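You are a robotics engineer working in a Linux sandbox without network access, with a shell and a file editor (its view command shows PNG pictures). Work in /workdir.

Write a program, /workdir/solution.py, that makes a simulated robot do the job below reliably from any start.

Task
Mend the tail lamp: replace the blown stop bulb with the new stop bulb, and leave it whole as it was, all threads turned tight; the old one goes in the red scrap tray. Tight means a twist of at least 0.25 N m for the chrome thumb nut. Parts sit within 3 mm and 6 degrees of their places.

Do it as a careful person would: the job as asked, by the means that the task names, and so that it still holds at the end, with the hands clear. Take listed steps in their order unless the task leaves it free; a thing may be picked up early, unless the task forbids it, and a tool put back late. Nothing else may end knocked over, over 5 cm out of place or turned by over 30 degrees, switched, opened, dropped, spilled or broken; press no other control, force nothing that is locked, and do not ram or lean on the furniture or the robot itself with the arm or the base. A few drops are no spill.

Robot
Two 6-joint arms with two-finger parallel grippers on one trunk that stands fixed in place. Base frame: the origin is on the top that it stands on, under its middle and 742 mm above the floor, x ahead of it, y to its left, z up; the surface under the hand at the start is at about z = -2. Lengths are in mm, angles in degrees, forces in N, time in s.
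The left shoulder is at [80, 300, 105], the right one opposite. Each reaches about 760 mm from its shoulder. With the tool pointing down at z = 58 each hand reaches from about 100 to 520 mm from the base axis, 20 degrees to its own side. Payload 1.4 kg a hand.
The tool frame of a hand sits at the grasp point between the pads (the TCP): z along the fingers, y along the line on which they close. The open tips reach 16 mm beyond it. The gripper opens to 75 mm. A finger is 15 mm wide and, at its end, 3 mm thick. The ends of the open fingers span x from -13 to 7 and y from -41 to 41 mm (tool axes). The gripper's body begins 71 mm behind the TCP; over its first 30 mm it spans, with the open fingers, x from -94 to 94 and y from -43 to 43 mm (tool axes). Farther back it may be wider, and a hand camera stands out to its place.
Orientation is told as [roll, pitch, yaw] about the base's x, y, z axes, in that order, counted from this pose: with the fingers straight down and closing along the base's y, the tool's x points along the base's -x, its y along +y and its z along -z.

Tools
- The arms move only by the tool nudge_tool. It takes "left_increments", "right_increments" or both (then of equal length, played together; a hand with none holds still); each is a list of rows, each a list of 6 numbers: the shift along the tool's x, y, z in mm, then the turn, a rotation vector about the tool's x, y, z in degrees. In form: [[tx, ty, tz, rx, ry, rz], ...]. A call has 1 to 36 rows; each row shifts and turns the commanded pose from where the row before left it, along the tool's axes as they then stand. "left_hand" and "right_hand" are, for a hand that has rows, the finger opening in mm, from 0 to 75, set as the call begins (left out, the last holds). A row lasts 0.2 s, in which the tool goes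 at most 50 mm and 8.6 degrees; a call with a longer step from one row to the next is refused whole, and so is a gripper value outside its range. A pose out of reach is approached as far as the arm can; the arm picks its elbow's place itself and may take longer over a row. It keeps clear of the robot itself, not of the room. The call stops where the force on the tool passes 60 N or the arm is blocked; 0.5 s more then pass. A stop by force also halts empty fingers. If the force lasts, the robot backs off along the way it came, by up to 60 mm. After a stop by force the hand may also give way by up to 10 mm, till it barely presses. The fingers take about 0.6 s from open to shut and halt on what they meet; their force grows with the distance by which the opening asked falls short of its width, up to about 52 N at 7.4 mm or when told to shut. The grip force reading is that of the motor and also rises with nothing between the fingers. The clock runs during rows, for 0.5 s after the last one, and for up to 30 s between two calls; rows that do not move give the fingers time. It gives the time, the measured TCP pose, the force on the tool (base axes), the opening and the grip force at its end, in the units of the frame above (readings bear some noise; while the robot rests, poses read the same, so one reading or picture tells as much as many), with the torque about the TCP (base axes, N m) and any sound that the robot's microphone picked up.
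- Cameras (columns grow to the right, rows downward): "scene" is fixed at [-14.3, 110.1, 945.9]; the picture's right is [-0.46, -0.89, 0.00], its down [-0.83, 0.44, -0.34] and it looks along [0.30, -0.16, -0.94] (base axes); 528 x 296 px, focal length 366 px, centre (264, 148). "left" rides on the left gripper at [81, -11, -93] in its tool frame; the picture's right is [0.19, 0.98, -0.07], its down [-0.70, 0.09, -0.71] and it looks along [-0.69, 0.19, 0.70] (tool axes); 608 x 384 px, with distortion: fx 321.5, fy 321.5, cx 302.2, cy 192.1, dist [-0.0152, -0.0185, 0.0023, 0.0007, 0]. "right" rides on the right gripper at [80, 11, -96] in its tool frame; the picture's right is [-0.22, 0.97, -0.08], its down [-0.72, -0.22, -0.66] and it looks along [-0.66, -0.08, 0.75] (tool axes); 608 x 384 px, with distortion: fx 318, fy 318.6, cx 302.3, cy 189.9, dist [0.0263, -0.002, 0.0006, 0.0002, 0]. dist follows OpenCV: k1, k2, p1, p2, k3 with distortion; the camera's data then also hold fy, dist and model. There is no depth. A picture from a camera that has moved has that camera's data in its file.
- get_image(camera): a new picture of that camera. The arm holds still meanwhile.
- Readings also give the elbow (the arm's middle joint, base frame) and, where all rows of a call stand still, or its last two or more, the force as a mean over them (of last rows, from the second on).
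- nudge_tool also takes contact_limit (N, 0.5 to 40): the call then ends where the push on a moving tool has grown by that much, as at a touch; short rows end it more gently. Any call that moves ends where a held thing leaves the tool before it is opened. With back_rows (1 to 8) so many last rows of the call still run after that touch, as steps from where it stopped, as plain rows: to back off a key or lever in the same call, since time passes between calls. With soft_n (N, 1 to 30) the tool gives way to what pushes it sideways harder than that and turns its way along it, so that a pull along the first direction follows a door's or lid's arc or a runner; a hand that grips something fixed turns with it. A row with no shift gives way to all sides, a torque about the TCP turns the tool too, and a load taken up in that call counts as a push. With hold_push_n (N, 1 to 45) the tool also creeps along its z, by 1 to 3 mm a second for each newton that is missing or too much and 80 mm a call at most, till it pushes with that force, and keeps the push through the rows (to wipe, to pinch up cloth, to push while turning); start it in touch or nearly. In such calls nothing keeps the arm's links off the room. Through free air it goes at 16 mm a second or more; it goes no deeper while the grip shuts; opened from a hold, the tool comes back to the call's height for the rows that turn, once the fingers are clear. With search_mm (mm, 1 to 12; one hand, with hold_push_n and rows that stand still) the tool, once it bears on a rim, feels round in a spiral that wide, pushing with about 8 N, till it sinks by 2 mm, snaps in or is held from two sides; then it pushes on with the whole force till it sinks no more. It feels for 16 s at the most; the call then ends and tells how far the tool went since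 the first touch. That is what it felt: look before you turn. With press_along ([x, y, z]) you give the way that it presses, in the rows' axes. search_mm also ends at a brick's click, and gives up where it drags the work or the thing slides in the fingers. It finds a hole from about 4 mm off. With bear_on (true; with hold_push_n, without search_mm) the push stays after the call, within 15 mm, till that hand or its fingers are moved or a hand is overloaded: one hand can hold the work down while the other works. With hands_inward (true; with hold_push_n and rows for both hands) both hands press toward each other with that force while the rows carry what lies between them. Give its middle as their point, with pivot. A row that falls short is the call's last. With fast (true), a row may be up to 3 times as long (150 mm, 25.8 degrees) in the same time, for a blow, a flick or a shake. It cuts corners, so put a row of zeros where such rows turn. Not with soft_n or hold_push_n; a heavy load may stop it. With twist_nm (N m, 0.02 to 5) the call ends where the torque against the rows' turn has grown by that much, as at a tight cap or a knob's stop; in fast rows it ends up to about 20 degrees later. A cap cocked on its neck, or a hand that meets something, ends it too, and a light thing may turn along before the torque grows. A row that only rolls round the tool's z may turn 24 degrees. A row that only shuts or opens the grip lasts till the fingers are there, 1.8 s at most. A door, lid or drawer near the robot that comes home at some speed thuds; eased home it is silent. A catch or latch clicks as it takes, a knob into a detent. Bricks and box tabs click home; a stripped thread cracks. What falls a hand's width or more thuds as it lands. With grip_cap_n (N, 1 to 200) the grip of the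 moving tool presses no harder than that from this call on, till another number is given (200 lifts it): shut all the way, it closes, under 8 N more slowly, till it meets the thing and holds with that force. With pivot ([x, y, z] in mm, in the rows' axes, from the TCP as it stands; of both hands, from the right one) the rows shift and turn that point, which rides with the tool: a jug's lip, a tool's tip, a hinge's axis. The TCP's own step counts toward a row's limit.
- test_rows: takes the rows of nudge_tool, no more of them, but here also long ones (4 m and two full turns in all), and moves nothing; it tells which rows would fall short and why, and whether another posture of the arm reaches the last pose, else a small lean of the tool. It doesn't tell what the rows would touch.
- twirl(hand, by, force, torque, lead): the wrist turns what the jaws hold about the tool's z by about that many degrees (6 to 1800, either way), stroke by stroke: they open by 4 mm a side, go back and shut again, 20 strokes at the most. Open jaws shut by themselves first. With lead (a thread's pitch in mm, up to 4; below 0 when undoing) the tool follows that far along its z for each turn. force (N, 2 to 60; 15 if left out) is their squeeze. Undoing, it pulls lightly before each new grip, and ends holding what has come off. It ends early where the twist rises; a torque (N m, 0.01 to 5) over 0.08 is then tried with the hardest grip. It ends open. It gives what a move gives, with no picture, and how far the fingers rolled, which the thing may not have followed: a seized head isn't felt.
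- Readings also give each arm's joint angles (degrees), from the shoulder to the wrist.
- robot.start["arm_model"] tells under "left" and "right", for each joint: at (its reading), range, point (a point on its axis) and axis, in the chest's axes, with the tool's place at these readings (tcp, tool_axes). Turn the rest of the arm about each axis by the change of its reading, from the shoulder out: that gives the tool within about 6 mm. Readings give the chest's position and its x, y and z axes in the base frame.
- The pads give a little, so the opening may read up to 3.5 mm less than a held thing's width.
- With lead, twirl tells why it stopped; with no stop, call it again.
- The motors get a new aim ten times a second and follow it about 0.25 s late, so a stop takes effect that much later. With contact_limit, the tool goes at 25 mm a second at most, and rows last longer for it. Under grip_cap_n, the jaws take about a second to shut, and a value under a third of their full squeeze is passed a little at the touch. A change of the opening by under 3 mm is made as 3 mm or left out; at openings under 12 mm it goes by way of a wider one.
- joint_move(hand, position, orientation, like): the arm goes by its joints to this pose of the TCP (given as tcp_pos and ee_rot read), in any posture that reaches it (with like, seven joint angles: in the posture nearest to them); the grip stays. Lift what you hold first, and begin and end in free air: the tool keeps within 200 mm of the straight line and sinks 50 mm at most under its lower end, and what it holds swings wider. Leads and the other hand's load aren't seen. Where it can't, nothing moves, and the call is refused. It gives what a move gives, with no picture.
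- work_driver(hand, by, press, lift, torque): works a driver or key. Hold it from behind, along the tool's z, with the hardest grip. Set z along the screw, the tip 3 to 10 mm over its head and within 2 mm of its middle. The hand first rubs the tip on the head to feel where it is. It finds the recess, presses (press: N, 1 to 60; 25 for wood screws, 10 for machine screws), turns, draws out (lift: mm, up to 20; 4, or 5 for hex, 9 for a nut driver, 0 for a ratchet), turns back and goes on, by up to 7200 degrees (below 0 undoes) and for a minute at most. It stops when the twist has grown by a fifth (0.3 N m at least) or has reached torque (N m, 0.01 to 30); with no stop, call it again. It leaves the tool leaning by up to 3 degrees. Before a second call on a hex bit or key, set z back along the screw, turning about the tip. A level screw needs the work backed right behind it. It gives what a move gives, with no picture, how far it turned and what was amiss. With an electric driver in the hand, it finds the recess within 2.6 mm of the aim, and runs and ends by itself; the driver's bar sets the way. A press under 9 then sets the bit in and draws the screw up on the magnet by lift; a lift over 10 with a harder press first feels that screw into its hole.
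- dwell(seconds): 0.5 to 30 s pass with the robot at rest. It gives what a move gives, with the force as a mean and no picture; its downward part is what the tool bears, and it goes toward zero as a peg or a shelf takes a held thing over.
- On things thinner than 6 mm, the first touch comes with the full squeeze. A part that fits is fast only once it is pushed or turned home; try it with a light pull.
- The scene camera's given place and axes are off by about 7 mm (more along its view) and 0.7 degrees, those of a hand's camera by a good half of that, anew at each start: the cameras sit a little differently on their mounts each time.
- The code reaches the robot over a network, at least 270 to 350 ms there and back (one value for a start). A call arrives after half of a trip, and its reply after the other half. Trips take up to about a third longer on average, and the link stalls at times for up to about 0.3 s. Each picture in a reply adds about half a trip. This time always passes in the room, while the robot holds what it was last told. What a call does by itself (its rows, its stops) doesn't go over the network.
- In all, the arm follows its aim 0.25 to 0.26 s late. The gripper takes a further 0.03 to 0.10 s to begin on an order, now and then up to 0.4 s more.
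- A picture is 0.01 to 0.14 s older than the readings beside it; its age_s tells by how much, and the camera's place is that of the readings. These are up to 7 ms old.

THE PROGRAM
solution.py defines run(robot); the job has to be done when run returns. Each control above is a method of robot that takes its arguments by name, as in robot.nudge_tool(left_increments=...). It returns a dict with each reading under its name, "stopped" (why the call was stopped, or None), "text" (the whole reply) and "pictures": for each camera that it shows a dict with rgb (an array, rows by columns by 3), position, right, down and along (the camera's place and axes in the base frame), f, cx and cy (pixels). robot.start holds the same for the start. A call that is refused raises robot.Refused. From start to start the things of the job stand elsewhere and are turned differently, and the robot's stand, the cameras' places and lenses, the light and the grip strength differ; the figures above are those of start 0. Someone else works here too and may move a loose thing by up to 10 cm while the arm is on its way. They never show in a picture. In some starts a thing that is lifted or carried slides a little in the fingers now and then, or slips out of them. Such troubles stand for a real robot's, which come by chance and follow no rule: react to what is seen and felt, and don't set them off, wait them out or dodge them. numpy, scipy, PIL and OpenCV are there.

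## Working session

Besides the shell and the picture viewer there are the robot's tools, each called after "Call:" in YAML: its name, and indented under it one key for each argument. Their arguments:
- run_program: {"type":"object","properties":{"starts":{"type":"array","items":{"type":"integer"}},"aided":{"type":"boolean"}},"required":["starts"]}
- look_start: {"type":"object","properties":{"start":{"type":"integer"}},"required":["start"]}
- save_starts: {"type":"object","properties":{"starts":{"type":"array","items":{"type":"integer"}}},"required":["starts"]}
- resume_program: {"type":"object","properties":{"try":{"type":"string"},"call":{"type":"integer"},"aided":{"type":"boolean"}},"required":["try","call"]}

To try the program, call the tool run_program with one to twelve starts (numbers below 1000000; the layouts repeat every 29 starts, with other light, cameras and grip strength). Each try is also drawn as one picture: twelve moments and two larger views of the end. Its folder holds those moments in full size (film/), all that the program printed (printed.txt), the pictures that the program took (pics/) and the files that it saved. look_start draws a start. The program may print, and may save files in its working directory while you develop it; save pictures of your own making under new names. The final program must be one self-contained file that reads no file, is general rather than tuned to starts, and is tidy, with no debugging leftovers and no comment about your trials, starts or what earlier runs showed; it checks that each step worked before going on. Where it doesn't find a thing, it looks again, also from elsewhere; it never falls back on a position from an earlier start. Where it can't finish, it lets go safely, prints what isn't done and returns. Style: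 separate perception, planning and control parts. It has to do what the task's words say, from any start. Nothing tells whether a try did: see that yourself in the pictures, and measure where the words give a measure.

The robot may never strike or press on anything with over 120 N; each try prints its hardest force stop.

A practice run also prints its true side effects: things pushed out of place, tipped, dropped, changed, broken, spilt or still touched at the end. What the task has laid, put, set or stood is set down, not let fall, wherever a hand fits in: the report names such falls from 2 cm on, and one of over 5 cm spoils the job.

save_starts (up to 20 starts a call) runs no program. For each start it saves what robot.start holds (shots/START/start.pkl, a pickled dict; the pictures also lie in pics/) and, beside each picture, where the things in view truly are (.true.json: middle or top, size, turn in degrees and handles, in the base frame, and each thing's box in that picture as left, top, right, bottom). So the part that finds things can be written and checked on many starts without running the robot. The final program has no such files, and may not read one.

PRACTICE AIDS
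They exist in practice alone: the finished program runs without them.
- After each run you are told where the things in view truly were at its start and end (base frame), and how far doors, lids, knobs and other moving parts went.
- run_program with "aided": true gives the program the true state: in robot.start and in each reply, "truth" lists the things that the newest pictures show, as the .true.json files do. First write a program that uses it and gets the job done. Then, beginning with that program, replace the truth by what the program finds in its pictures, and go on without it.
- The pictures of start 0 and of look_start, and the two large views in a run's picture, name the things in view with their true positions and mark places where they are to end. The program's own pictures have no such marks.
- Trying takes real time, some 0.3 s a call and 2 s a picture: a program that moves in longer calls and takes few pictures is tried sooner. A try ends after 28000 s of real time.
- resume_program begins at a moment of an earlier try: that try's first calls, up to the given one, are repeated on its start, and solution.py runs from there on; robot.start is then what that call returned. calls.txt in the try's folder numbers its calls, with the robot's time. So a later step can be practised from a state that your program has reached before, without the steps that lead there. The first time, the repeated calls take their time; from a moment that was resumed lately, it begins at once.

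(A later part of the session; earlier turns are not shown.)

```bash
cd /workdir && wc src/* && cat mk.sh && cat src/10_geometry.py src/20_shape.py
```

```text
   110    367   2785 src/10_geometry.py
   290   1763  14826 src/20_shape.py
   401   2560  19227 src/30_parts.py
   156    986   8187 src/40_calibration.py
   289   1877  16285 src/45_view.py
   148    876   8141 src/50_bench.py
   279   1916  15007 src/60_planning.py
   217   1080   9866 src/70_control.py
   346   1736  16377 src/75_worker.py
   209    846   9196 src/80_job.py
  2445  14007 119897 total
# mk.sh [stop] [resume-run:step] [extra file]   -> dev build ; mk.sh final -> clean build
cd /workdir
if [ "$1" = final ]; then cat src/*.py > solution.py; exit; fi
cat src/*.py dev/rec.py dev/hook.py > solution.py
R=None; if [ -n "$2" ]; then R="'/workdir/runs/${2%:*}/step${2#*:}.pkl'"; grep "^STEP ${2#*:} " runs/${2%:*}/trace.txt; fi
echo "STOP=${1:-99}; RESUME=$R; EXTRA=None" >> solution.py
if [ -n "$3" ]; then cat dev/$3.py >> solution.py; fi
python3 -c "import solution"
import contextlib
import functools
import itertools
from collections import namedtuple

import cv2
import numpy as np
from scipy import ndimage
from scipy.spatial import ConvexHull
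from scipy.spatial.transform import Rotation


# ======================================================================
# Geometry: poses are 4 x 4 matrices, lengths in mm, angles in degrees
# ======================================================================

X, Y, Z = np.eye(3)


def pose(axes=np.eye(3), origin=(0, 0, 0)):
    result = np.eye(4)
    result[:3, :3] = axes
    result[:3, 3] = origin
    return result


def shift(x=0.0, y=0.0, z=0.0):
    return pose(origin=(x, y, z))


def cross_matrix(v):
    return np.array([[0, -v[2], v[1]], [v[2], 0, -v[0]], [-v[1], v[0], 0]])


def turn(axis, angle):
    k, a = cross_matrix(axis), np.radians(angle)
    return pose(np.eye(3) + np.sin(a) * k + (1 - np.cos(a)) * k @ k)


def inverse(p):
    return pose(p[:3, :3].T, -p[:3, :3].T @ p[:3, 3])


def apply(p, points):
    return np.asarray(points, float) @ p[:3, :3].T + p[:3, 3]


def unit(v):
    return v / np.maximum(np.linalg.norm(v, axis=-1, keepdims=True), 1e-12)


def from_step(step):
    """The pose made of a shift step[:3] and a rotation vector step[3:]."""
    spin = np.asarray(step[3:], float)
    result = turn(unit(spin), np.linalg.norm(spin))
    result[:3, 3] = step[:3]
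    return result


def step_between(a, b):
    """The shift and rotation vector, in the axes of pose a, that lead to pose b."""
    m = inverse(a) @ b
    return np.r_[m[:3, 3], Rotation.from_matrix(m[:3, :3]).as_rotvec(degrees=True)]


def heading(v):
    return np.degrees(np.arctan2(v[1], v[0]))


def wrap(angle, period=360.0):
    return (angle + period / 2) % period - period / 2


def angle_between(a, b):
    return np.degrees(np.arccos(np.clip(unit(a) @ unit(b), -1, 1)))


def flat_pose(x, y, z, yaw):
    return shift(x, y, z) @ turn(Z, yaw)


def raised(p, height):
    return shift(z=height) @ p


def distance(a, b):
    """How far two poses are apart, seen from above."""
    return np.linalg.norm(a[:2, 3] - b[:2, 3])


def ramp(value, low, high):
    return np.clip((value - low) / (high - low), 0, 1)


def lattice(xs, ys, zs):
    return np.array(list(itertools.product(xs, ys, zs)), float)


def distance_to_rod(points, a, b, radius):
    along = ((points - a) @ (b - a) / ((b - a) @ (b - a))).clip(0, 1)
    return np.linalg.norm(points - a - along[..., None] * (b - a), axis=-1) - radius


def spread_about(frame, sigmas):
    """The spread of a thing's pose if it may shift and turn so much in a frame given in its own axes."""
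    carry = np.kron(np.eye(2), frame[:3, :3])
    carry[:3, 3:] = np.radians(cross_matrix(frame[:3, 3]) @ frame[:3, :3])
    return carry * sigmas


# ======================================================================
# Perception: shapes, and how they are fitted to the edges in a picture
# ======================================================================

class Shape:
    """Convex solids and drawn lines; tells which edges are seen from where.

    Each edge holds its two ends and the normals of the faces beside it.
    """

    def __init__(self, edges=np.zeros((0, 4, 3)), sharp=np.zeros(0, bool), solids=()):
        self.edges, self.sharp, self.solids = edges, sharp, list(solids)

    @classmethod
    def solid(cls, *corners, crease=50):
        points = np.vstack(corners).astype(float)
        hull = ConvexHull(points)
        normals = hull.equations[:, :3]
        edges = np.array([[*points[np.delete(hull.simplices[i], k)], normals[i], normals[j]]
                          for i, beside in enumerate(hull.neighbors) for k, j in enumerate(beside)
                          if j > i and normals[i] @ normals[j] < 0.99999])
        sharp = (edges[:, 2] * edges[:, 3]).sum(1) < np.cos(np.radians(crease))
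        return cls(edges, sharp, [np.unique(hull.equations.round(5), axis=0)])

    @classmethod
    def line(cls, points, facing=Z, closed=True):
        points = np.asarray(points, float)
        pairs = zip(points, np.roll(points, -1, axis=0)) if closed else zip(points, points[1:])
        edges = np.array([[a, b, facing, facing] for a, b in pairs])
        return cls(edges, np.ones(len(edges), bool))

    def __add__(self, other):
        return Shape(np.vstack([self.edges, other.edges]), np.r_[self.sharp, other.sharp],
                     self.solids + other.solids)

    def blank(self):
        """The same bulk, hiding what is behind it, without edges of its own."""
        return Shape(solids=self.solids)

    def at(self, place):
        edges = self.edges @ place[:3, :3].T
        edges[:, :2] += place[:3, 3]
        return Shape(edges, self.sharp, [planes @ inverse(place) for planes in self.solids])

    def sized(self, factor):
        return Shape(self.edges * [[factor], [factor], [1], [1]], self.sharp,
                     [planes * [1, 1, 1, factor] for planes in self.solids])

    def hides(self, points, eye, slack=0.15):
        hidden = np.zeros(len(points), bool)
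        for planes in self.solids:
            start = points @ planes[:, :3].T + planes[:, 3] + slack
            slope = planes[:, :3] @ eye + planes[:, 3] + slack - start
            crossing = -start / np.where(np.abs(slope) < 1e-9, 1e-9, slope)
            enter = np.where(slope <= -1e-9, crossing, 0).max(1).clip(0, None)
            leave = np.where(slope > -1e-9, crossing, 1).min(1).clip(None, 1)
            hidden |= enter < leave
        return hidden

    def contour(self, eye):
        """The ends of the edges that show as outline or crease, hidden or not."""
        front = ((eye - self.edges[:, :1]) * self.edges[:, 2:]).sum(2) > 0
        return self.edges[(front[:, 0] != front[:, 1]) | (front.all(1) & self.sharp), :2]

    def outline(self, eye, spacing=0.011):
        """Visible points on the contour, about spacing radians apart, and their tangents."""
        ends = self.contour(eye)
        rays = unit(ends - eye)
        spans = np.linalg.norm(rays[:, 0] - rays[:, 1], axis=1)
        marks = np.arange(spacing / 2, spans.sum(), spacing)
        total = np.cumsum(spans)
        index = np.minimum(np.searchsorted(total, marks), len(spans) - 1)
        along = ends[index, 1] - ends[index, 0]
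        points = ends[index, 1] - along * ((total[index] - marks) / spans[index])[:, None]
        seen = ~self.hides(points, eye)
        return points[seen], unit(along[seen])


class Picture:
    """One camera picture: its optics, its colours and its edges."""

    DIRECTIONS = 12

    def __init__(self, data):
        self.rgb = np.ascontiguousarray(data["rgb"]).astype(np.float32)
        self.size = np.array(self.rgb.shape[1::-1])
        self.focal = np.array([data["f"], data.get("fy", data["f"])], float)
        self.centre = np.array([data["cx"], data["cy"]], float) - 0.5
        self.dist = np.array(data.get("dist", np.zeros(5)), float)
        u, _, vt = np.linalg.svd(np.array([data["right"], data["down"], data["along"]]).T)
        self.stated = pose(u @ vt, data["position"])
        self.tone = cv2.GaussianBlur(np.log(self.rgb + 30), (0, 0), 0.7)
        self.slopes = [cv2.Scharr(self.tone, -1, *order, scale=1 / 32) for order in ((1, 0), (0, 1))]
        self.grain = float(min(np.median(np.linalg.norm(s, axis=2)) for s in self.slopes))
        self._nearness = None

    def project(self, points):
        """Pixels of points given in the camera's axes."""
        flat = (points[..., :2] / np.maximum(points[..., 2:], 1)).clip(-1.6, 1.6)
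        x, y = flat[..., 0], flat[..., 1]
        k1, k2, p1, p2, k3 = self.dist
        r2 = np.minimum(x * x + y * y, 2.6)
        gain = 1 + r2 * (k1 + r2 * (k2 + r2 * k3))
        bent = np.stack([x * gain + 2 * p1 * x * y + p2 * (r2 + 2 * x * x),
                         y * gain + 2 * p2 * x * y + p1 * (r2 + 2 * y * y)], -1)
        return bent * self.focal + self.centre

    def rays(self, pixels):
        """Unit rays, in the camera's axes, through pixels."""
        bent = (np.asarray(pixels, float).reshape(-1, 1, 2) - self.centre) / self.focal
        flat = cv2.undistortPoints(bent, np.eye(3), self.dist)[:, 0]
        return unit(np.c_[flat, np.ones(len(flat))])

    def shows(self, points, border=3):
        pixels = self.project(points)
        return ((pixels > border) & (pixels < self.size - 1 - border)).all(-1) & (points[..., 2] > 15)

    @staticmethod
    def sample(image, pixels):
        grid = np.atleast_3d(pixels.T).T if pixels.ndim < 3 else pixels
        values = cv2.remap(image, np.ascontiguousarray(grid, np.float32), None, cv2.INTER_LINEAR,
                           borderMode=cv2.BORDER_REPLICATE)
        return values.reshape(pixels.shape[:-1] + image.shape[2:])

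    def clarity(self, strength):
        """From 0 for an edge lost in the grain to 1 for a plain one."""
        excess = np.maximum(strength - 1.3 * self.grain, 0)
        return excess / (excess + self.grain + 0.006)

    def nearness(self):
        """For a wide and a narrow reach and each direction: how near a clear edge is."""
        if self._nearness is None:
            wide, narrow = [], []
            dx, dy = np.meshgrid(np.arange(-4, 5), np.arange(-4, 5))
            for a in np.arange(self.DIRECTIONS) * np.pi / self.DIRECTIONS:
                c, s = float(np.cos(a)), float(np.sin(a))
                kernel = np.exp(-(dx * c + dy * s) ** 2 / 0.5 - (dy * c - dx * s) ** 2 / 7).astype(np.float32)
                gx, gy = (cv2.filter2D(slope, -1, kernel / kernel.sum()) for slope in self.slopes)
                across = np.sqrt(np.square(gx * c + gy * s) @ np.ones(3, np.float32))
                along = np.sqrt(np.square(gy * c - gx * s) @ np.ones(3, np.float32))
                beside = [cv2.warpAffine(across, np.float32([[1, 0, k * c], [0, 1, k * s]]), tuple(self.size))
                          for k in (-1, 1)]
                near = self.clarity(across) * ((across >= np.maximum(*beside)) & (across > 2.2 * along))
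                narrow.append(cv2.GaussianBlur(cv2.dilate(near, np.ones((3, 3))), (0, 0), 0.9))
                for _ in range(6):
                    near = np.maximum(near, 0.8 * cv2.dilate(near, np.ones((3, 3))))
                wide.append(near)
            self._nearness = np.array([wide, narrow], np.float16)
        return self._nearness

    def edges_across(self, pixels, normals, reach):
        """Offset along each normal to the likeliest edge within reach, and its clarity."""
        steps = np.arange(-reach - 0.5, reach + 0.75, 0.5)
        tangents = normals @ [[0, 1], [-1, 0]]
        line = pixels[:, None] + steps[:, None] * normals[:, None]
        gx, gy = (sum(self.sample(slope, line + k * tangents[:, None]) for k in (-1.4, 0, 1.4)) / 3
                  for slope in self.slopes)
        across, along = (np.linalg.norm(gx * v[:, 0, None, None] + gy * v[:, 1, None, None], axis=2)
                         for v in (normals, tangents))
        across = cv2.GaussianBlur(across, (3, 1), 0)
        before, here, after = across[:, :-2], across[:, 1:-1], across[:, 2:]
        clarity = self.clarity(here) * ((here > before) & (here >= after) & (here > 1.5 * along[:, 1:-1]))
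        offsets = steps[1:-1] + (0.25 * (after - before) / np.maximum(2 * here - before - after, 1e-9)).clip(-1, 1)
        best = np.arange(len(pixels)), (clarity * np.exp(-(offsets / reach) ** 2)).argmax(1)
        return offsets[best], clarity[best]


class Trace:
    """A shape's visible outline in a picture, and how it moves with the shape's pose."""

    def __init__(self, picture, shape, place, screen):
        points, tangents = shape.outline(inverse(place)[:3, 3])
        seen = apply(place, points)
        keep = picture.shows(seen) & ~screen.hides(seen, np.zeros(3))
        self.points, tangents, seen = points[keep], tangents[keep], seen[keep]
        self.pixels = picture.project(seen)
        by_axis = np.stack([picture.project(seen + 0.01 * axis) - self.pixels for axis in place[:3, :3].T], 2) * 100
        self.normals = unit(np.einsum("nij,nj->ni", by_axis, tangents)) @ [[0, 1], [-1, 0]]
        self.motion = np.concatenate([by_axis, np.radians(np.cross(self.points[:, None], by_axis))], 2)


class Fit:
    """The pose of a shape in the camera's axes that lays its outline on the picture's edges.

    The pose is guess @ from_step(spread @ u), where u has unit variance beforehand.
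    screen is what else, in the camera's axes, may hide the shape.
    """

    EDGE_SIGMA = 0.8

    def __init__(self, picture, shape, guess, spread, screen=Shape(), tries=4):
        self.picture, self.shape, self.guess, self.spread, self.screen = picture, shape, guess, spread, screen
        self.place, self.merit, self.match, self.count = guess, -1.0, 0.0, 0
        self.information = np.zeros((6, 6))
        for seed in self._seeds(tries):
            self._refine(seed)

    @property
    def sure(self):
        return self.merit > 0.37

    @property
    def evidence(self):
        """How much of the picture it explains beyond chance."""
        return (self.merit - 0.2) * (self.count + 10)

    @property
    def doubt(self):
        """The spread that is left."""
        normal = self.spread.T @ self.information @ self.spread + np.eye(self.spread.shape[1])
        return self.spread @ np.linalg.cholesky(np.linalg.inv(normal))

    def _seeds(self, tries):
        """Rough poses from a random search that narrows round by round."""
        trace = Trace(self.picture, self.shape, self.guess, self.screen)
        count = len(trace.pixels)
        if count < 8:
            return []
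        seeds = [np.zeros(self.spread.shape[1])]
        some = slice(None, None, 1 + count // 220)
        pixels, motion = trace.pixels[some], trace.motion[some] @ self.spread
        metric = np.einsum("nij,nik->jk", motion, motion) / len(pixels)
        if np.trace(metric) < 1.5 ** 2 or not tries:
            return seeds
        angles = np.arctan2(trace.normals[some, 1], trace.normals[some, 0])
        direction = np.round(angles * Picture.DIRECTIONS / np.pi).astype(int) % Picture.DIRECTIONS
        rng = np.random.default_rng(0)
        best = np.array(seeds)
        for level, reach, keep in ((0, 1e3, 60), (0, 4, 40), (0, 2.5, 30), (1, 1.5, 16), (1, 0.8, tries)):
            scatter = np.linalg.cholesky(np.linalg.inv(metric / reach ** 2 + np.eye(len(metric)) / 1.5))
            trials = np.vstack([best, np.repeat(best, 4000 // len(best), axis=0)])
            trials[len(best):] += rng.normal(size=trials[len(best):].shape) @ scatter.T
            moved = pixels + (trials @ motion.reshape(-1, len(metric)).T).reshape(len(trials), -1, 2)
            moved = (moved + 0.5).astype(int).clip(0, self.picture.size - 1)
            scores = self.picture.nearness()[level][direction, moved[..., 1], moved[..., 0]].mean(1, dtype=float)
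            scores -= 0.003 * (trials ** 2).sum(1)
            best = []
            while len(best) < keep and scores.max() > -np.inf:
                best.append(trials[scores.argmax()])
                apart = trials - best[-1]
                scores[((apart @ metric) * apart).sum(1) < 2.0 ** 2] = -np.inf
            best = np.array(best)
        return seeds + list(best)

    def _refine(self, u):
        for reach in (3.5, 3, 2.5, 2, 2, 1.5, 1.5, 1.5):
            trace = Trace(self.picture, self.shape, self.guess @ from_step(self.spread @ u), self.screen)
            if len(trace.pixels) < 8:
                return
            offsets, clarity = self.picture.edges_across(trace.pixels, trace.normals, reach)
            weights = clarity ** 2 / (1 + (offsets / (0.4 * reach)) ** 2) / self.EDGE_SIGMA ** 2
            rows = np.einsum("ni,nij->nj", trace.normals, trace.motion)
            information = rows.T @ (rows * weights[:, None])
            u = u + np.linalg.solve(self.spread.T @ information @ self.spread + np.eye(len(u)),
                                    self.spread.T @ rows.T @ (weights * offsets) - u)
        support = clarity * np.exp(-(offsets / 1.2) ** 2)
        merit = support.sum() / (len(support) + 10) - 0.002 * u @ u
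        if merit > self.merit:
            self.place, self.information = self.guess @ from_step(self.spread @ u), information
            self.merit, self.match, self.count = merit, support.mean(), len(support)


def ring(radius, z=0.0, x=0.0, y=0.0, corners=24, phase=0.0):
    a = np.radians(phase) + np.arange(corners) * 2 * np.pi / corners
    return np.c_[x + radius * np.cos(a), y + radius * np.sin(a), np.full(corners, z)]


def oblong(half_x, half_y, z=0.0, radius=0.0):
    """A level rectangle round the z axis, its corners rounded with that radius."""
    arc = np.radians(np.linspace(0, 90, 6 if radius else 1))
    return np.array([[sx * (half_x - radius) + radius * np.cos(a + k * np.pi / 2),
                      sy * (half_y - radius) + radius * np.sin(a + k * np.pi / 2), z]
                     for k, (sx, sy) in enumerate([(1, 1), (-1, 1), (-1, -1), (1, -1)]) for a in arc])


def block(half_x, half_y, low, high, radius=0.0):
    return Shape.solid(oblong(half_x, half_y, low, radius), oblong(half_x, half_y, high, radius))


def lathed(*profile, **options):
    """A convex solid of revolution through the (radius, z) pairs."""
    return Shape.solid(*(ring(radius, z) for radius, z in profile), **options)


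def rod(a, b, radius):
    """The bulk round the line from a to b."""
    normals = unit(np.delete(lattice(*[(-1, 0, 1)] * 3), 13, axis=0))
    return Shape(solids=[np.c_[normals, -np.maximum(normals @ a, normals @ b) - radius]])
```

```bash
cd /workdir && cat src/30_parts.py src/40_calibration.py src/45_view.py
```

```text
# ======================================================================
# Perception: what the things look like. The lamp's make is always the same, but its
# size varies, so all its measures are multiplied by one factor that is found by sight.
# ======================================================================

FINGERS_DOWN = pose(np.diag([-1.0, 1.0, -1.0]))
FINGER_OUTLINE = np.array([[7.21, 16.33, -35], [7.09, 7.21, -12.97], [6.97, 2.41, 13.84], [6.97, -0.32, 13.84],
                           [-3.77, -0.32, 13.93], [-16.63, -0.26, 0], [-34.83, 1.0, -20], [-50.22, 2.05, -37]])


def finger_outline(opening):
    """The edges of both fingers that a hand camera sees, in the tool's axes."""
    one = FINGER_OUTLINE + [0, opening / 2, 0]
    return Shape.line(one, X, closed=False) + Shape.line(one * [1, -1, 1], X, closed=False)


def hand_bulk(opening, pad=0.9):
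    """The fingers and the gripper's body as a screen, in the tool's axes."""
    def section(z, back, thick):
        return [[x, y + opening / 2, z] for x in (back - pad, 7.2 + pad) for y in (-0.3 - pad, thick + pad)]
    sections = [section(14 + pad, -4, 2.4), section(-13, -29, 7.2), section(-56, -76, 26), section(-72, -94, 26)]
    bulk = Shape.solid(oblong(56, 70, -62) - 38 * X, oblong(56, 70, -75) - 38 * X)
    for side in (1, -1):
        for a, b in zip(sections, sections[1:]):
            bulk += Shape.solid(np.array(a + b) * [1, side, 1])
    return bulk.blank()


class Thing:
    """Something on the bench whose make is known; pose is None while its place isn't.

    BOXES hold it. Other things are put down ELBOW_ROOM farther from it than from anything else,
    and it is looked at from STANDOFF farther away.
    """

    ELBOW_ROOM, STANDOFF = 0.0, 0.0
    size, in_hand = 1.0, None

    def __init__(self, name, place=None):
        self.name, self.pose, self.design = name, place, self.outline()

    def outline(self):
        return Shape()

    @property
    def shape(self):
        return self.design.sized(self.size)

    @property
    def boxes(self):
        return self.size * np.array(self.BOXES, float)

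    @property
    def middle(self):
        return (self.boxes[:, 0].min(0) + self.boxes[:, 1].max(0)) / 2

    def bulk(self, margin=0.0):
        return Shape(solids=[np.c_[np.vstack([-np.eye(3), np.eye(3)]), np.r_[low, -high] - margin]
                             for low, high in self.boxes])

    def cloud(self):
        return np.vstack([lattice(*(np.linspace(a, b, 2 + int((b - a) / 18)) for a, b in box.T)) for box in self.boxes])

    def distance(self, points):
        boxes = self.boxes
        beyond = np.abs(apply(inverse(self.pose), points)[..., None, :] - boxes.mean(1)) - np.ptp(boxes, axis=1) / 2
        return (np.linalg.norm(beyond.clip(0), axis=-1) + beyond.max(-1).clip(None, 0)).min(-1)


class Housing(Thing):
    """What is bolted to the bench. Its frame lies on the bench under its middle, x toward the red lens."""

    STUD_X, SOCKET_X, PLATE_TOP = 115.0, 39.65, 49.85
    BOXES = [((-125, -24, 0), (125, 24, PLATE_TOP)), ((7, -17, 0), (13, 17, 55)), ((66, -17, 0), (73, 17, 55)),
             ((69, -55, 0), (110, 55, 7)), ((-110, -55, 0), (-69, 55, 7)),
             ((112, -3, 0), (118, 3, 73)), ((-118, -3, 0), (-112, 3, 73))]

    def outline(self):
        shape = block(125.2, 23.95, 40, self.PLATE_TOP, 14.5) + Shape.line(ring(16.95, self.PLATE_TOP, self.SOCKET_X))
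        foot = Shape.line(oblong(19.55, 54.55, 3.2)) + block(13, 21, 0, 45).blank()
        foot += Shape.line(ring(5, 7.5, y=41.7)) + Shape.line(ring(5, 7.5, y=-41.7))
        stud = Shape.line(ring(11.1, 52.5)) + lathed((2.5, 52.5), (2.5, 72.3), (2, 73), crease=100)
        rib = Shape.solid(oblong(3.1, 16.8, self.PLATE_TOP), oblong(3.1, 16.8, 55.7), crease=100)
        for end in (1, -1):
            shape += foot.at(shift(end * 89.65)) + stud.at(shift(end * self.STUD_X))
            shape += rib.at(shift(self.SOCKET_X + end * 30.1))
        return shape


class Loose(Thing):
    """A thing that is searched for. Its frame lies in the middle of its underside.

    INSIDE are points within it, and AROUND points beside which the bench shows.
    WAYS turns about z count as the same pose. It is tried in steps of YAW_STEP, which finds it to within DOUBT.
    Its edges and its colour together have to score more than PROOF.
    """

    WAYS, YAW_STEP, DOUBT, PROOF = 1, 6, (4, 4, 2.2, 0.5, 0.5, 8), 0.46
    fallen = False

    def guises(self, guess):
        """The shapes and poses that it may have where something like it shows."""
        return [(self.shape, guess)]

    def colour(self, view):
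        """An image that is one where its colour shows."""
        return 1 - view.coloured(355, 12, 0.55)

    def likeness(self, view, place, offsets):
        """From 0 to 1: whether marks of its own show at that pose, moved by each of the offsets."""
        return 1.0

    def lying(self):
        """Its pose at rest on the point of the bench under it."""
        return np.eye(4)

    def steadied(self, spread):
        """That spread without any turn about its axis, if it is round."""
        return spread * np.c_[[1, 1, 1, 1, 1, self.WAYS == 1]]

    def alike(self, place):
        return [place @ turn(Z, 360 * k / self.WAYS) for k in range(self.WAYS)]

    def turn_up(self, place):
        """Notes where it was found. Its ends look alike, so it is taken to lie the way round that it lay."""
        reverse = self.WAYS == 1 and self.pose is not None and np.sum(place[:3, :2] * self.pose[:3, :2]) < 0
        self.pose = place @ turn(Z, 180 * reverse)


class Tray(Loose):
    FLOOR, STANDOFF, DOUBT = 4.0, 45.0, (10, 10, 0.4, 0.6, 0.6, 12)
    BOXES = [((-60, -49, 0), (60, 49, FLOOR)), ((-60, -49, 0), (-47, 49, 28)), ((47, -49, 0), (60, 49, 28)),
             ((-60, -49, 0), (60, -37, 28)), ((-60, 37, 0), (60, 49, 28))]
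    INSIDE = lattice([0, -48, -24, 24, 48], [0, -40, 40], [22, 2])
    AROUND = np.vstack([lattice([-84, 84], [-25, 0, 25], [12]), lattice([-36, -12, 12, 36], [-73, 73], [12])])

    def guises(self, guess):
        return [(block(x, y, 0, 25.5, 2) + Shape.line(oblong(x - 3, y - 3, 25.5)), guess @ turn(Z, yaw))
                for x, y, yaw in itertools.product((51.5, 54, 56.5, 59), (42.5, 45, 47.5), (0, 90))]

    def holds_bulb(self, view):
        """Whether the blackened glass of the blown bulb shows as a dark disc against its red."""
        middles = apply(self.pose, lattice(range(-45, 46, 3), range(-33, 34, 3), [15]))[:, None]
        middles = middles[view.read(view.uncovered(Shape()), middles[:, 0]) > 0.9]
        disc, rim = (view.read(view.picture.rgb[..., 0], middles + points @ view.camera[:3, :3].T)
                     for points in (np.vstack([ring(7, corners=12), ring(3.5, corners=6)]), ring(17)))
        return any((rim > 1.45 * np.sort(disc)[:, -4:-3]).mean(1) > 0.52)

    def colour(self, view):
        """Red, with the label and what lies in it painted over."""
        reach = 5 if view.name == "scene" else 21
        return cv2.morphologyEx(view.coloured(0, 20, 0.27), cv2.MORPH_CLOSE, np.ones((reach, reach)))


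class Part(Loose):
    """A piece of the lamp.

    The fingers take it across WIDTH with the force SQUEEZE, GRIP_HEIGHT above its underside, after
    opening by ROOM more. RISE above its seat it is clear of the lamp; ENTRY above it, it meets
    what holds it in place; LANDING above it, it comes to rest when it is put on.
    It may lie off by SLACK in the fingers and by PLAY in its seat. To go in, its tip and its
    ends, SPAN from the tip, have to be lined up to within PRECISION. In that unit, AIMS tell
    where it is tried in turn, along and across the camera's line of sight. Once it has fallen,
    it may also lie turned over by one of the TUMBLES.
    """

    ROOM, LANDING, SPAN, PRECISION, TUMBLES = 16.0, 0.0, 0.0, 0.35, []
    AIMS = [(0, 0), (0, 0), (5, 0), (-5, 0), (0, 4), (0, -4), (10, 0), (-10, 0)]
    tip = np.zeros(3)

    def __init__(self, name, housing, x, seated=True):
        self.housing, self.x, self.seated = housing, x, seated
        super().__init__(name, self.seat if seated else None)

    @property
    def size(self):
        return self.housing.size

    @property
    def seat(self):
        return self.housing.pose @ shift(self.x * self.size, 0, self.SEAT_HEIGHT * self.size)

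    @property
    def height(self):
        """How far it is above its seat."""
        return self.pose[2, 3] - self.seat[2, 3]

    @property
    def width(self):
        return self.WIDTH * self.size

    @property
    def opening(self):
        return min(self.width + self.ROOM, 75.0)

    def go_astray(self):
        """Notes that it may now lie anyhow, somewhere near its pose."""
        self.seated, self.fallen = False, True

    def about_middle(self, rotation):
        return shift(*self.middle) @ rotation @ shift(*-self.middle)

    def lowest(self, place):
        return apply(place, self.shape.edges[:, :2])[..., 2].min()

    def resting(self, rotation):
        """Its pose when it is turned so and touches the bench, with its middle over the origin."""
        return shift(*-apply(rotation, self.middle)[:2], -self.lowest(rotation)) @ rotation

    @property
    def perched(self):
        """Whether it lies on something other than the bench."""
        return self.lowest(self.pose) > 12 or 8 < angle_between(self.pose[:3, 2], Z) < 55

    def guises(self, guess):
        base = flat_pose(*apply(guess, self.middle)[:2], 0, heading(guess[:3, 0]))
        return super().guises(guess) + [(self.shape, base @ self.resting(turn(Z, yaw) @ turn(*tumble)))
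                                        for tumble in self.TUMBLES * self.fallen for yaw in range(0, 360, 20)]

    def mishaps(self, count):
        """Random poses in which it may have come to lie on the lamp, below where it was."""
        rng, lamp = np.random.default_rng(0), self.housing.pose
        last = inverse(lamp) @ self.pose
        for spread in np.linspace(0, 1.5, count):
            rest = turn(*self.TUMBLES[rng.integers(len(self.TUMBLES))]) if self.TUMBLES and rng.random() < 0.5 \
                else pose(self.lying()[:3, :3])
            yaw = heading(last[:3, 0]) + (spread * rng.normal(0, 1400 / self.SPAN) if self.SPAN else rng.uniform(0, 360))
            tilt = from_step(rng.normal(size=6) * spread * [0, 0, 0, 14, 14, 0])
            x, y = np.clip(apply(last, self.middle)[:2] + spread * rng.normal(0, [25, 16]), [-135, -32], [135, 32])
            level = rng.choice([55, 55, 55, 87]) * self.size - self.SPAN * abs((tilt @ turn(Z, yaw))[2, 0]) * 0.7
            yield lamp @ shift(x, y, level) @ self.resting(tilt @ turn(Z, yaw) @ rest)

    def odd_grasps(self):
        return [shift(*self.middle) @ turn(Y, pitch) @ shift(z=12) @ FINGERS_DOWN for pitch in range(45, 316, 15)]

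    def grasps(self):
        """Poses of the tool in its frame, each with a cost and whether it can be seated so."""
        grasps = [(shift(z=self.GRIP_HEIGHT - 10 + abs(pitch) / 10) @ turn(Y, pitch) @ shift(z=10) @ FINGERS_DOWN,
                   abs(pitch) / 4, True) for pitch in (0, -10, 10, -20, 20, -30)]
        grasps += [(grasp, 8, False) for grasp in self.odd_grasps() if self.pose[2, 2] < 0.85]
        return grasps + [(turn(Z, 180) @ grasp, *rest) for grasp, *rest in grasps if self.WAYS == 1]


class Nut(Part):
    BOXES = [((-11.5, -11.5, 0), (11.5, 11.5, 14.9))]
    INSIDE = np.vstack([[0, 0, 8], ring(8.5, 14.9, corners=10), ring(6, 6, corners=6)])
    AROUND = ring(24, 7.5, corners=16)
    WAYS, YAW_STEP, PROOF, TUMBLES = 12, 360, 0.6, [(Y, 180), (Y, 90)]
    WIDTH, SQUEEZE, GRIP_HEIGHT, ROOM = 24.8, 30.0, 19.5, 14.0
    SEAT_HEIGHT, RISE, ENTRY, LANDING, PITCH = 61.7, 30.0, 10.9, 5.5, 0.9
    SLACK, PLAY = (1.2, 0.5, 1.2, 0.7, 2, 0.1), (0.5, 0.5, 2.5, 0.7, 0.7, 0)

    def outline(self):
        bore = Shape.line(ring(3.2, 14.9)) + Shape.line(ring(3.2), -Z)
        return lathed((12.15, 4.4), (12.15, 14.9)) + lathed((6.7, 0), (7.1, 4.4)) + bore


class Surround(Part):
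    BOXES = [((-129, -29, 0), (-77, 29, 9)), ((77, -29, 0), (129, 29, 9)),
             ((-77, -29, 0), (77, -23, 9)), ((-77, 23, 0), (77, 29, 9))]
    INSIDE = np.vstack([lattice([100, 86, 120, -86, -100, -120], [0, -17, 17], [9]),
                        lattice([-60, -20, 20, 60], [-26, 26], [5])])
    AROUND = np.vstack([lattice([-65, -40, 0, 40, 65], [-10, 10], [5]), lattice([-143, 143], [-12, 12], [5]),
                        lattice([-110, -60, 0, 60, 110], [-41, 41], [5])])
    YAW_STEP, STANDOFF, DOUBT = 3, 30.0, (4, 4, 2.2, 0.5, 0.5, 3)
    WIDTH, SQUEEZE, GRIP_HEIGHT = 57.7, 40.0, 17.5
    SEAT_HEIGHT, RISE, ENTRY, SPAN = 52.7, 46.0, 19.5, Housing.STUD_X
    SLACK, PLAY = (1.5, 0.5, 1.2, 0.7, 1.5, 0.7), (0.7, 0.7, 3, 1, 1, 0.4)

    def outline(self):
        holes = [Shape.line(ring(3.6, 9, end * Housing.STUD_X)) for end in (1, -1)]
        return sum(holes, block(130, 28.85, 0, 9, 20) + Shape.line(oblong(77.45, 23.4, 9)))


class Lens(Part):
    BOXES = [((-38, -24, 0), (38, 24, 37.45))]
    INSIDE = lattice([0, -29, 29], [0, -16, 16], [18, 4, 33])
    AROUND = np.vstack([lattice([-62, 62], [-15, 0, 15], [18]), lattice([-28, -10, 10, 28], [-48, 48], [18])])
    TUMBLES = [(Y, 180), (Y, 94), (X, 97)]
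    WIDTH, SQUEEZE, GRIP_HEIGHT, ROOM = 45.0, 20.0, 26.0, 20.0
    SEAT_HEIGHT, RISE, ENTRY, SPAN, PRECISION = 49.6, 44.0, 6.0, 36.0, 0.5
    SLACK, PLAY = (1.5, 0.5, 1.2, 1, 2, 1), (1.5, 1.5, 2.5, 2.5, 2.5, 2)

    def outline(self):
        dome = Shape.solid(oblong(36.5, 23.35, 0, 7.1), oblong(36, 21.9, 32.7, 7.1), oblong(32.9, 19, 37.45, 5.1),
                           crease=100)
        flange = oblong(38.6, 25.9, 0.7, 2.7)
        return dome + Shape.line(flange) + Shape.line(flange, -Z)

    @property
    def on_side(self):
        return abs(self.pose[2, 1]) > 0.75

    @property
    def width(self):
        """Unless it is upright, the fingers may meet its flange."""
        return self.size * (38 if self.on_side else self.WIDTH if self.pose[2, 2] > 0.85 else 48.5)

    def odd_grasps(self):
        across = self.about_middle(turn(X, 90 * self.on_side))
        return [across @ grasp for grasp in super().odd_grasps()]

    def colour(self, view):
        """Red, which is duller on its inside."""
        return view.coloured(0, 20, 0.2 if self.fallen else 0.36)


class Bulb(Part):
    """Its frame lies in the middle of its glass, z away from its cap."""

    GLASS, CAP, LENGTH, LYING_TILT = 11.9, 7.47, 32.65, 81.0
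    BOXES = [((-10, -10, -14), (10, 10, 10)), ((-7, -7, -LENGTH), (7, 7, -14))]
    INSIDE = np.vstack([lattice([0], [0, -6, 6], [0, -6, 6]), lattice([0], [-3, 3], [-15, -19, -23, -26, -28])])
    AROUND = np.vstack([lattice([0], [-22, 22], [-8, 3]), lattice([0], [-16, 16], [-30, -21, 16]),
                        lattice([0], [-6, 6], [-42, 22])])
    WAYS, YAW_STEP = 24, 10
    WIDTH, SQUEEZE, ROOM = 23.8, 24.0, 13.0
    SEAT_HEIGHT, RISE, ENTRY, LANDING, PRECISION = 66.2, 34.0, 16.1, 3.5, 0.45
< truncated lines 319-585 >
...re.size - 1)
        return image[pixels[..., 1], pixels[..., 0]] * self.shows(points)

    def ground(self, pixels, height=0.0):
        """Where the rays through the pixels come down to that height."""
        rays, eye = self.picture.rays(pixels) @ self.camera[:3, :3].T, self.camera[:3, 3]
        return eye + rays * (height - eye[2]) / np.minimum(rays[:, 2:], -0.02)

    def uncovered(self, things, step=4):
        """An image that is zero where the robot or these things show, and one elsewhere."""
        pixels = np.stack(np.meshgrid(*(np.arange(step / 2 - 0.5, n, step) for n in self.picture.size)), -1)
        hidden = (self.robot.at(self.camera) + things).hides(self.ground(pixels.reshape(-1, 2)), self.camera[:3, 3])
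        free = cv2.erode(1 - hidden.reshape(pixels.shape[:2]).astype(np.float32), np.ones((3, 3)))
        return cv2.resize(free, tuple(self.picture.size))

    def coloured(self, hue, spread, saturation):
        return ((1 - ramp(np.abs(wrap(self.hsv[..., 0] - hue)), spread, spread + 5))
                * ramp(self.hsv[..., 1], saturation - 0.08, saturation + 0.08))

    def fit(self, shape, guess, spread, others=Shape(), tries=4):
        """Fits a shape near a pose on the bench; the result's pose is on the bench too."""
        back = inverse(self.camera)
        spread = np.diag(spread) if np.ndim(spread) == 1 else spread
        fit = Fit(self.picture, shape, back @ guess, spread, self.robot + others.at(back), tries)
        fit.pose = self.camera @ fit.place
        return fit


def find_lamp(view):
    """The pose of the whole lamp, from an amber patch with a red one beside it, or None."""
    bright = view.hsv[..., 2] / np.median(view.hsv[..., 2])
    amber = view.coloured(31, 12, 0.64) * ramp(bright, 0.9, 1.3)
    red = view.coloured(357, 17, 0.56)
    top = lattice(np.linspace(-30, 30, 5), (-16, 0, 16), [Housing.PLATE_TOP + 28])
    spots = lattice(range(60, 520, 5), range(-420, 420, 5), [0])
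    shares = view.read(amber, spots[:, None] + np.vstack([ring(r, top[0, 2], corners=8) for r in (8, 18)])).mean(1)
    spots = spots[np.argsort(-shares)[:250]]
    guesses = []
    for yaw in range(0, 360, 6):
        near, far = (spots[:, None] + apply(turn(Z, yaw), top + x * X) for x in (0, 2 * Housing.SOCKET_X))
        scores = view.read(amber, near).mean(1) * view.read(red, far).mean(1)
        guesses += [(score, flat_pose(*spot, yaw) @ shift(Housing.SOCKET_X, 0, -5))
                    for score, spot in zip(scores, spots) if score > 0.25]
    if not guesses:
        return None
    best = max(score for score, _ in guesses)
    mean = np.mean([guess for score, guess in guesses if score > 0.85 * best], axis=0)
    fit = view.fit(Lamp(np.eye(4)).shape(), flat_pose(*mean[:3, 3], heading(mean[:3, 0])), [6, 6, 15, 1, 1, 4])
    if fit.match < 0.3:
        return None
    middle = view.ground(view.pixels(apply(fit.pose, 60 * Z)), 55)[0]
    return flat_pose(middle[0], middle[1], -5, heading(fit.pose[:3, 0]))


class BenchColour:
    """The tint of the bare bench in one camera."""

    def __init__(self, views, things):
        points = lattice(range(80, 360, 8), range(-480, 480, 8), [0])
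        tints = np.vstack([np.stack([view.read(view.tint[..., k], points) for k in (0, 1)], 1)
                           [view.read(view.uncovered(things), points) > 0.99] for view in views])
        self.mean, self.weight = np.median(tints, axis=0), np.eye(2) / 0.04 ** 2
        for _ in range(4):
            usual = tints[self._oddness(tints) < 2.6]
            self.mean = usual.mean(0)
            values, axes = np.linalg.eigh(np.cov(usual.T))
            self.weight = axes / (values + np.square([0.005, 0.025])) @ axes.T

    def _oddness(self, tints):
        return np.sqrt(((tints - self.mean) @ self.weight * (tints - self.mean)).sum(-1))

    def bare(self, view):
        """An image that is one where the bare bench shows."""
        return 1 - ramp(self._oddness(view.tint), 2.7, 4.3)

    def surely_bare(self, view):
        """As bare, without the patches that are brighter than the bench round them, as wooden things are."""
        bare, value = self.bare(view), cv2.GaussianBlur(view.hsv[..., 2], (0, 0), 1)
        shrink = 1 / 4 if view.name == "scene" else 1 / 12
        small = cv2.resize(value * bare + np.median(value[bare > 0.5]) * (1 - bare) if bare.max() > 0.5 else value,
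                           None, fx=shrink, fy=shrink, interpolation=cv2.INTER_AREA)
        usual = cv2.resize(ndimage.percentile_filter(small, 62, 19), tuple(view.picture.size))
        return cv2.blur(bare * (1 - ramp(value / (usual + 1), 1.13, 1.2)), (3, 3))

    def covered(self, view):
        """An image that is true where something shows that is no mere shadow."""
        return self._oddness(view.tint) > 7


class Search:
    """Looks for one loose thing in one view, by its colour and its figure against the bench."""

    def __init__(self, view, thing, bare, others):
        """bare is the image of the bare bench, others the bulk of the other things."""
        self.view, self.thing, self.others = view, thing, others
        self.valid = view.uncovered(others)
        self.tinted = self.valid * thing.colour(view)
        self.like, self.bare = self.tinted * (1 - bare), self.valid * bare
        self.inside, self.around = thing.size * thing.INSIDE, thing.size * thing.AROUND

    def scores(self, place, offsets=np.zeros((1, 3))):
        """From 0 to 1: how well it would match at that pose, moved by each of the offsets."""
        inside, around = (offsets[:, None] + apply(place, points) for points in (self.inside, self.around))
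        like, seen = (self.view.read(image, inside).mean(1) for image in (self.like, self.valid))
        bare, rim = (self.view.read(image, around).mean(1) for image in (self.bare, self.valid))
        return ((like / (seen + 0.03) * (bare + 0.02) / (rim + 0.05)) ** 2 * ramp(seen, 0.15, 0.5)
                * self.thing.likeness(self.view, place, offsets))

    def candidates(self, middle, radius):
        """Rough poses within radius of a point, the best first, each with its score."""
        rest = self.thing.lying()
        spots = np.mgrid[-radius:radius:3.0, -radius:radius:3.0, 0:1].reshape(3, -1).T
        spots = spots[np.linalg.norm(spots, axis=1) < radius] + [middle[0], middle[1], 0]
        heart = spots + apply(rest, self.inside[0]) * Z
        spots = spots[(self.view.read(self.like, heart) > 0.6) & (spots[:, 0] > 20)]
        if np.ptp(self.inside[:, 1]) < 25:
            spots = spots[self.view.read(self.valid - self.bare, spots[:, None] + ring(30, 10)).mean(1) < 0.55]
        spots = spots[np.random.default_rng(0).permutation(len(spots))[:1200]]
        rests = [turn(Z, yaw) @ rest for yaw in range(0, 360, self.thing.YAW_STEP)]
        offsets = np.array([spots - apply(place, self.inside[0]) * (X + Y) for place in rests])
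        scores = np.array([self.scores(place, some) for place, some in zip(rests, offsets)])
        found = []
        while len(found) < 3 and scores.max(initial=0) > 0.25:
            best = np.unravel_index(scores.argmax(), scores.shape)
            near = np.linalg.norm(offsets - offsets[best], axis=2) < 40
            yaws = wrap((np.arange(len(rests)) - best[0]) * self.thing.YAW_STEP)[:, None] + 0 * scores
            top = near & (np.abs(yaws) < 35) & (scores > 0.93 * scores[best])
            found.append((flat_pose(*offsets[top].mean(0), yaws[top].mean()) @ rests[best[0]], scores[best]))
            scores[near] = 0
        return found

    def fit(self, shape, guess):
        spread = self.thing.steadied(spread_about(inverse(pose(guess[:3, :3])), self.thing.DOUBT))
        return self.view.fit(shape, guess, spread, self.others)

    def confirm(self, guess):
        """Its exact pose near a guess, or None if it isn't there."""
        fit = self.fit(self.thing.shape, guess)
        return fit.pose if fit.sure and self.has_colour(fit.pose) else None

    def has_colour(self, place):
        """Whether its colour shows at that pose, as far as nothing hides it."""
        points = apply(place, self.inside)
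        return self.view.read(self.tinted, points).sum() >= 0.65 * self.view.read(self.valid, points).sum()

    def find(self, middle, radius):
        found = sorted(self.candidates(middle, radius), key=lambda c: distance(c[0], shift(*middle)) / 600 - c[1])
        for guess, _ in found:
            fits = (self.fit(*guise) for guise in self.thing.guises(guess))
            fit = max(fits, key=lambda fit: fit.evidence * (0.5 + self.scores(fit.pose)[0]))
            if fit.sure and fit.merit + 0.3 * self.scores(fit.pose)[0] > self.thing.PROOF:
                return fit.pose
        return None


class Clutter:
    """How high unknown things stand on the bench, carved out by the rays that reach the bare bench."""

    CELL, CORNER, CELLS = 10.0, np.array([0.0, -720, 0]), (70, 145, 32)
    UNSEEN_HEIGHT, LEAFLET_SLOPE, LEAFLET_WIDTH = 60.0, 1.4, 430.0

    def __init__(self, views, colours, known, stand, lamp):
        """known is the bulk of the things that are tracked one by one; stand and lamp are poses."""
        self.points = self.CORNER + self.CELL * np.moveaxis(np.indices(self.CELLS), 0, -1)
        self.floor = self.points[:, :, 0]
        free, blocked, votes, voters = np.zeros((4, *self.CELLS))
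        for view in views:
            seen = view.read(view.uncovered(known), self.points)
            bare = view.read(colours[view.name].surely_bare(view), self.points)
            free += seen * (2 * bare - 1) > 0.7
            blocked += (seen * (1 - 2 * bare) > 0.5) * (0.5 if view.name == "scene" else 1)
            votes, voters = votes + seen * (1 - bare), voters + seen
        solid = (np.cumsum(free, axis=2) == 0) & (blocked > 0)
        heights = (solid * (self.points[..., 2] + self.CELL)).max(2)
        heights = np.minimum(heights, ndimage.grey_opening(heights, 3) + self.UNSEEN_HEIGHT)
        self.bare = free[..., 0] > 0
        self.unseen = ~self.bare & (blocked[..., 0] < 2)
        heights[self.unseen] = self.UNSEEN_HEIGHT
        ahead, aside, _ = np.moveaxis(apply(inverse(stand), self.floor), -1, 0)
        footplates = (ahead < 125) & (np.abs(np.abs(aside) - 295) < 135)
        self.heights = np.where(footplates, heights.clip(None, self.CELL), heights)
        self.leaflet = self._lean_leaflet(lamp[:3, 3])
        near_known = self._under(known, 6)
        self._swell(~(self.bare | self.unseen | footplates | near_known | self._under(self.leaflet, 6)))
        self._add_slabs((votes / (voters + 0.5))[..., 2], ~(footplates | self._under(known, 3)))
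        self.heights[near_known & self.unseen | self._under(known, 1)] = 0
        self._measure()

    def _under(self, bulk, cells):
        covered = bulk.hides(self.floor.reshape(-1, 3) - 20 * Z, 1e5 * Z).reshape(self.CELLS[:2])
        return ndimage.binary_dilation(covered, iterations=cells)

    def _swell(self, cells):
        """Gives small things back what views that are a little off have carved away from them."""
        disc = np.hypot(*np.mgrid[-2:3, -2:3]) < 2.5
        swollen = ndimage.grey_dilation(cells * np.minimum(self.heights + 15, 80), footprint=disc)
        self.heights, self.bare = np.maximum(self.heights, swollen), self.bare & (swollen == 0)

    def _add_slabs(self, shares, cells):
        """Adds low things that are so like the bench that only a share of the views shows their tops."""
        patches, _ = ndimage.label(ndimage.uniform_filter(shares, 3) > 0.33)
        sizes = np.bincount(patches.ravel())[patches]
        slabs = ndimage.binary_dilation(ndimage.binary_opening(cells & (sizes < 100)), iterations=2)
        self.heights, self.bare = np.maximum(self.heights, 30.0 * slabs), self.bare & ~slabs

    def _measure(self):
        self.field = self.CELL * (ndimage.distance_transform_edt(self.points[..., 2] >= self.heights[..., None]) - 0.5)
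        self.elbow_room = self.CELL * ndimage.distance_transform_edt(self.bare)

    def _lean_leaflet(self, lamp):
        """Takes a long straight foot of something tall near the lamp for that of the leaflet, which leans away.

        Sets the heights behind it to its slope, and returns its bulk.
        """
        floor = self.floor
        foot = floor[ndimage.binary_dilation(self.bare) & ~self.bare & (np.linalg.norm(floor, axis=2) < 620)
                     & ndimage.binary_dilation(self.heights > 200, iterations=2)]
        lines = [(np.abs((foot - point) @ turn(Z, yaw)[:3, 0]) < 7, yaw)
                 for yaw in range(-70, 71, 2) for point in foot[::3] if point @ turn(Z, yaw)[:3, 0] > 200]
        nearness = 1 - 0.8 * ramp(np.linalg.norm(foot - lamp, axis=1), 300, 450)
        on_line, yaw = max(lines, key=lambda line: line[0] @ nearness, default=(np.zeros(0), 0))
        if on_line.sum() < 15:
            return Shape()
        frame = flat_pose(*foot[on_line].mean(0), yaw) @ shift(-self.CELL)
        left, right = np.percentile(apply(inverse(frame), foot[on_line])[:, 1], [2, 98])
        behind, along, _ = np.moveaxis(apply(inverse(frame), floor), -1, 0)
        beyond, slope = np.maximum(left - along, along - right), self.LEAFLET_SLOPE * behind.clip(0) + 10
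        covered = (beyond < max(60, self.LEAFLET_WIDTH + left - right)) & (behind > -30)
        self.heights[covered] = np.minimum(self.heights, slope + 45 * (beyond > 60))[covered]
        covered = (beyond < 0) & (behind > 5)
        self.heights[covered], self.bare[covered] = slope[covered], False
        return Shape.solid(lattice([0, 200], [left, right], [0]), lattice([200], [left, right], [280])).at(frame).blank()

    def look_up(self, table, points):
        where = np.moveaxis((points - self.CORNER) / self.CELL, -1, 0)[:table.ndim]
        return ndimage.map_coordinates(table, where, order=1, mode="nearest")

    def fill_in(self, view, colour, known):
        """Clears the places that were out of sight so far and that now show bare or hold a known thing."""
        bare = view.read(view.uncovered(known) * colour.surely_bare(view), self.floor) > 0.85
        self.heights[self.unseen & (bare | self._under(known, 3))] = 0
        self._measure()

    def pare(self, region):
        """Takes a cell's width off all sides of what stands in that region."""
        self.heights = np.where(self._under(region, 1), ndimage.grey_erosion(self.heights, 3), self.heights)
        self._measure()

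    def add(self, middle, radius, height):
        """Notes that something has turned up there."""
        cells = np.linalg.norm((self.floor - middle)[..., :2], axis=-1) <= radius
        self.heights, self.bare = np.maximum(self.heights, cells * height), self.bare & ~cells
        self._measure()

    def distance(self, points):
        return self.look_up(self.field, points)

    def room(self, points):
        """How far the bench was seen bare all round the points."""
        return self.look_up(self.elbow_room, points)
```

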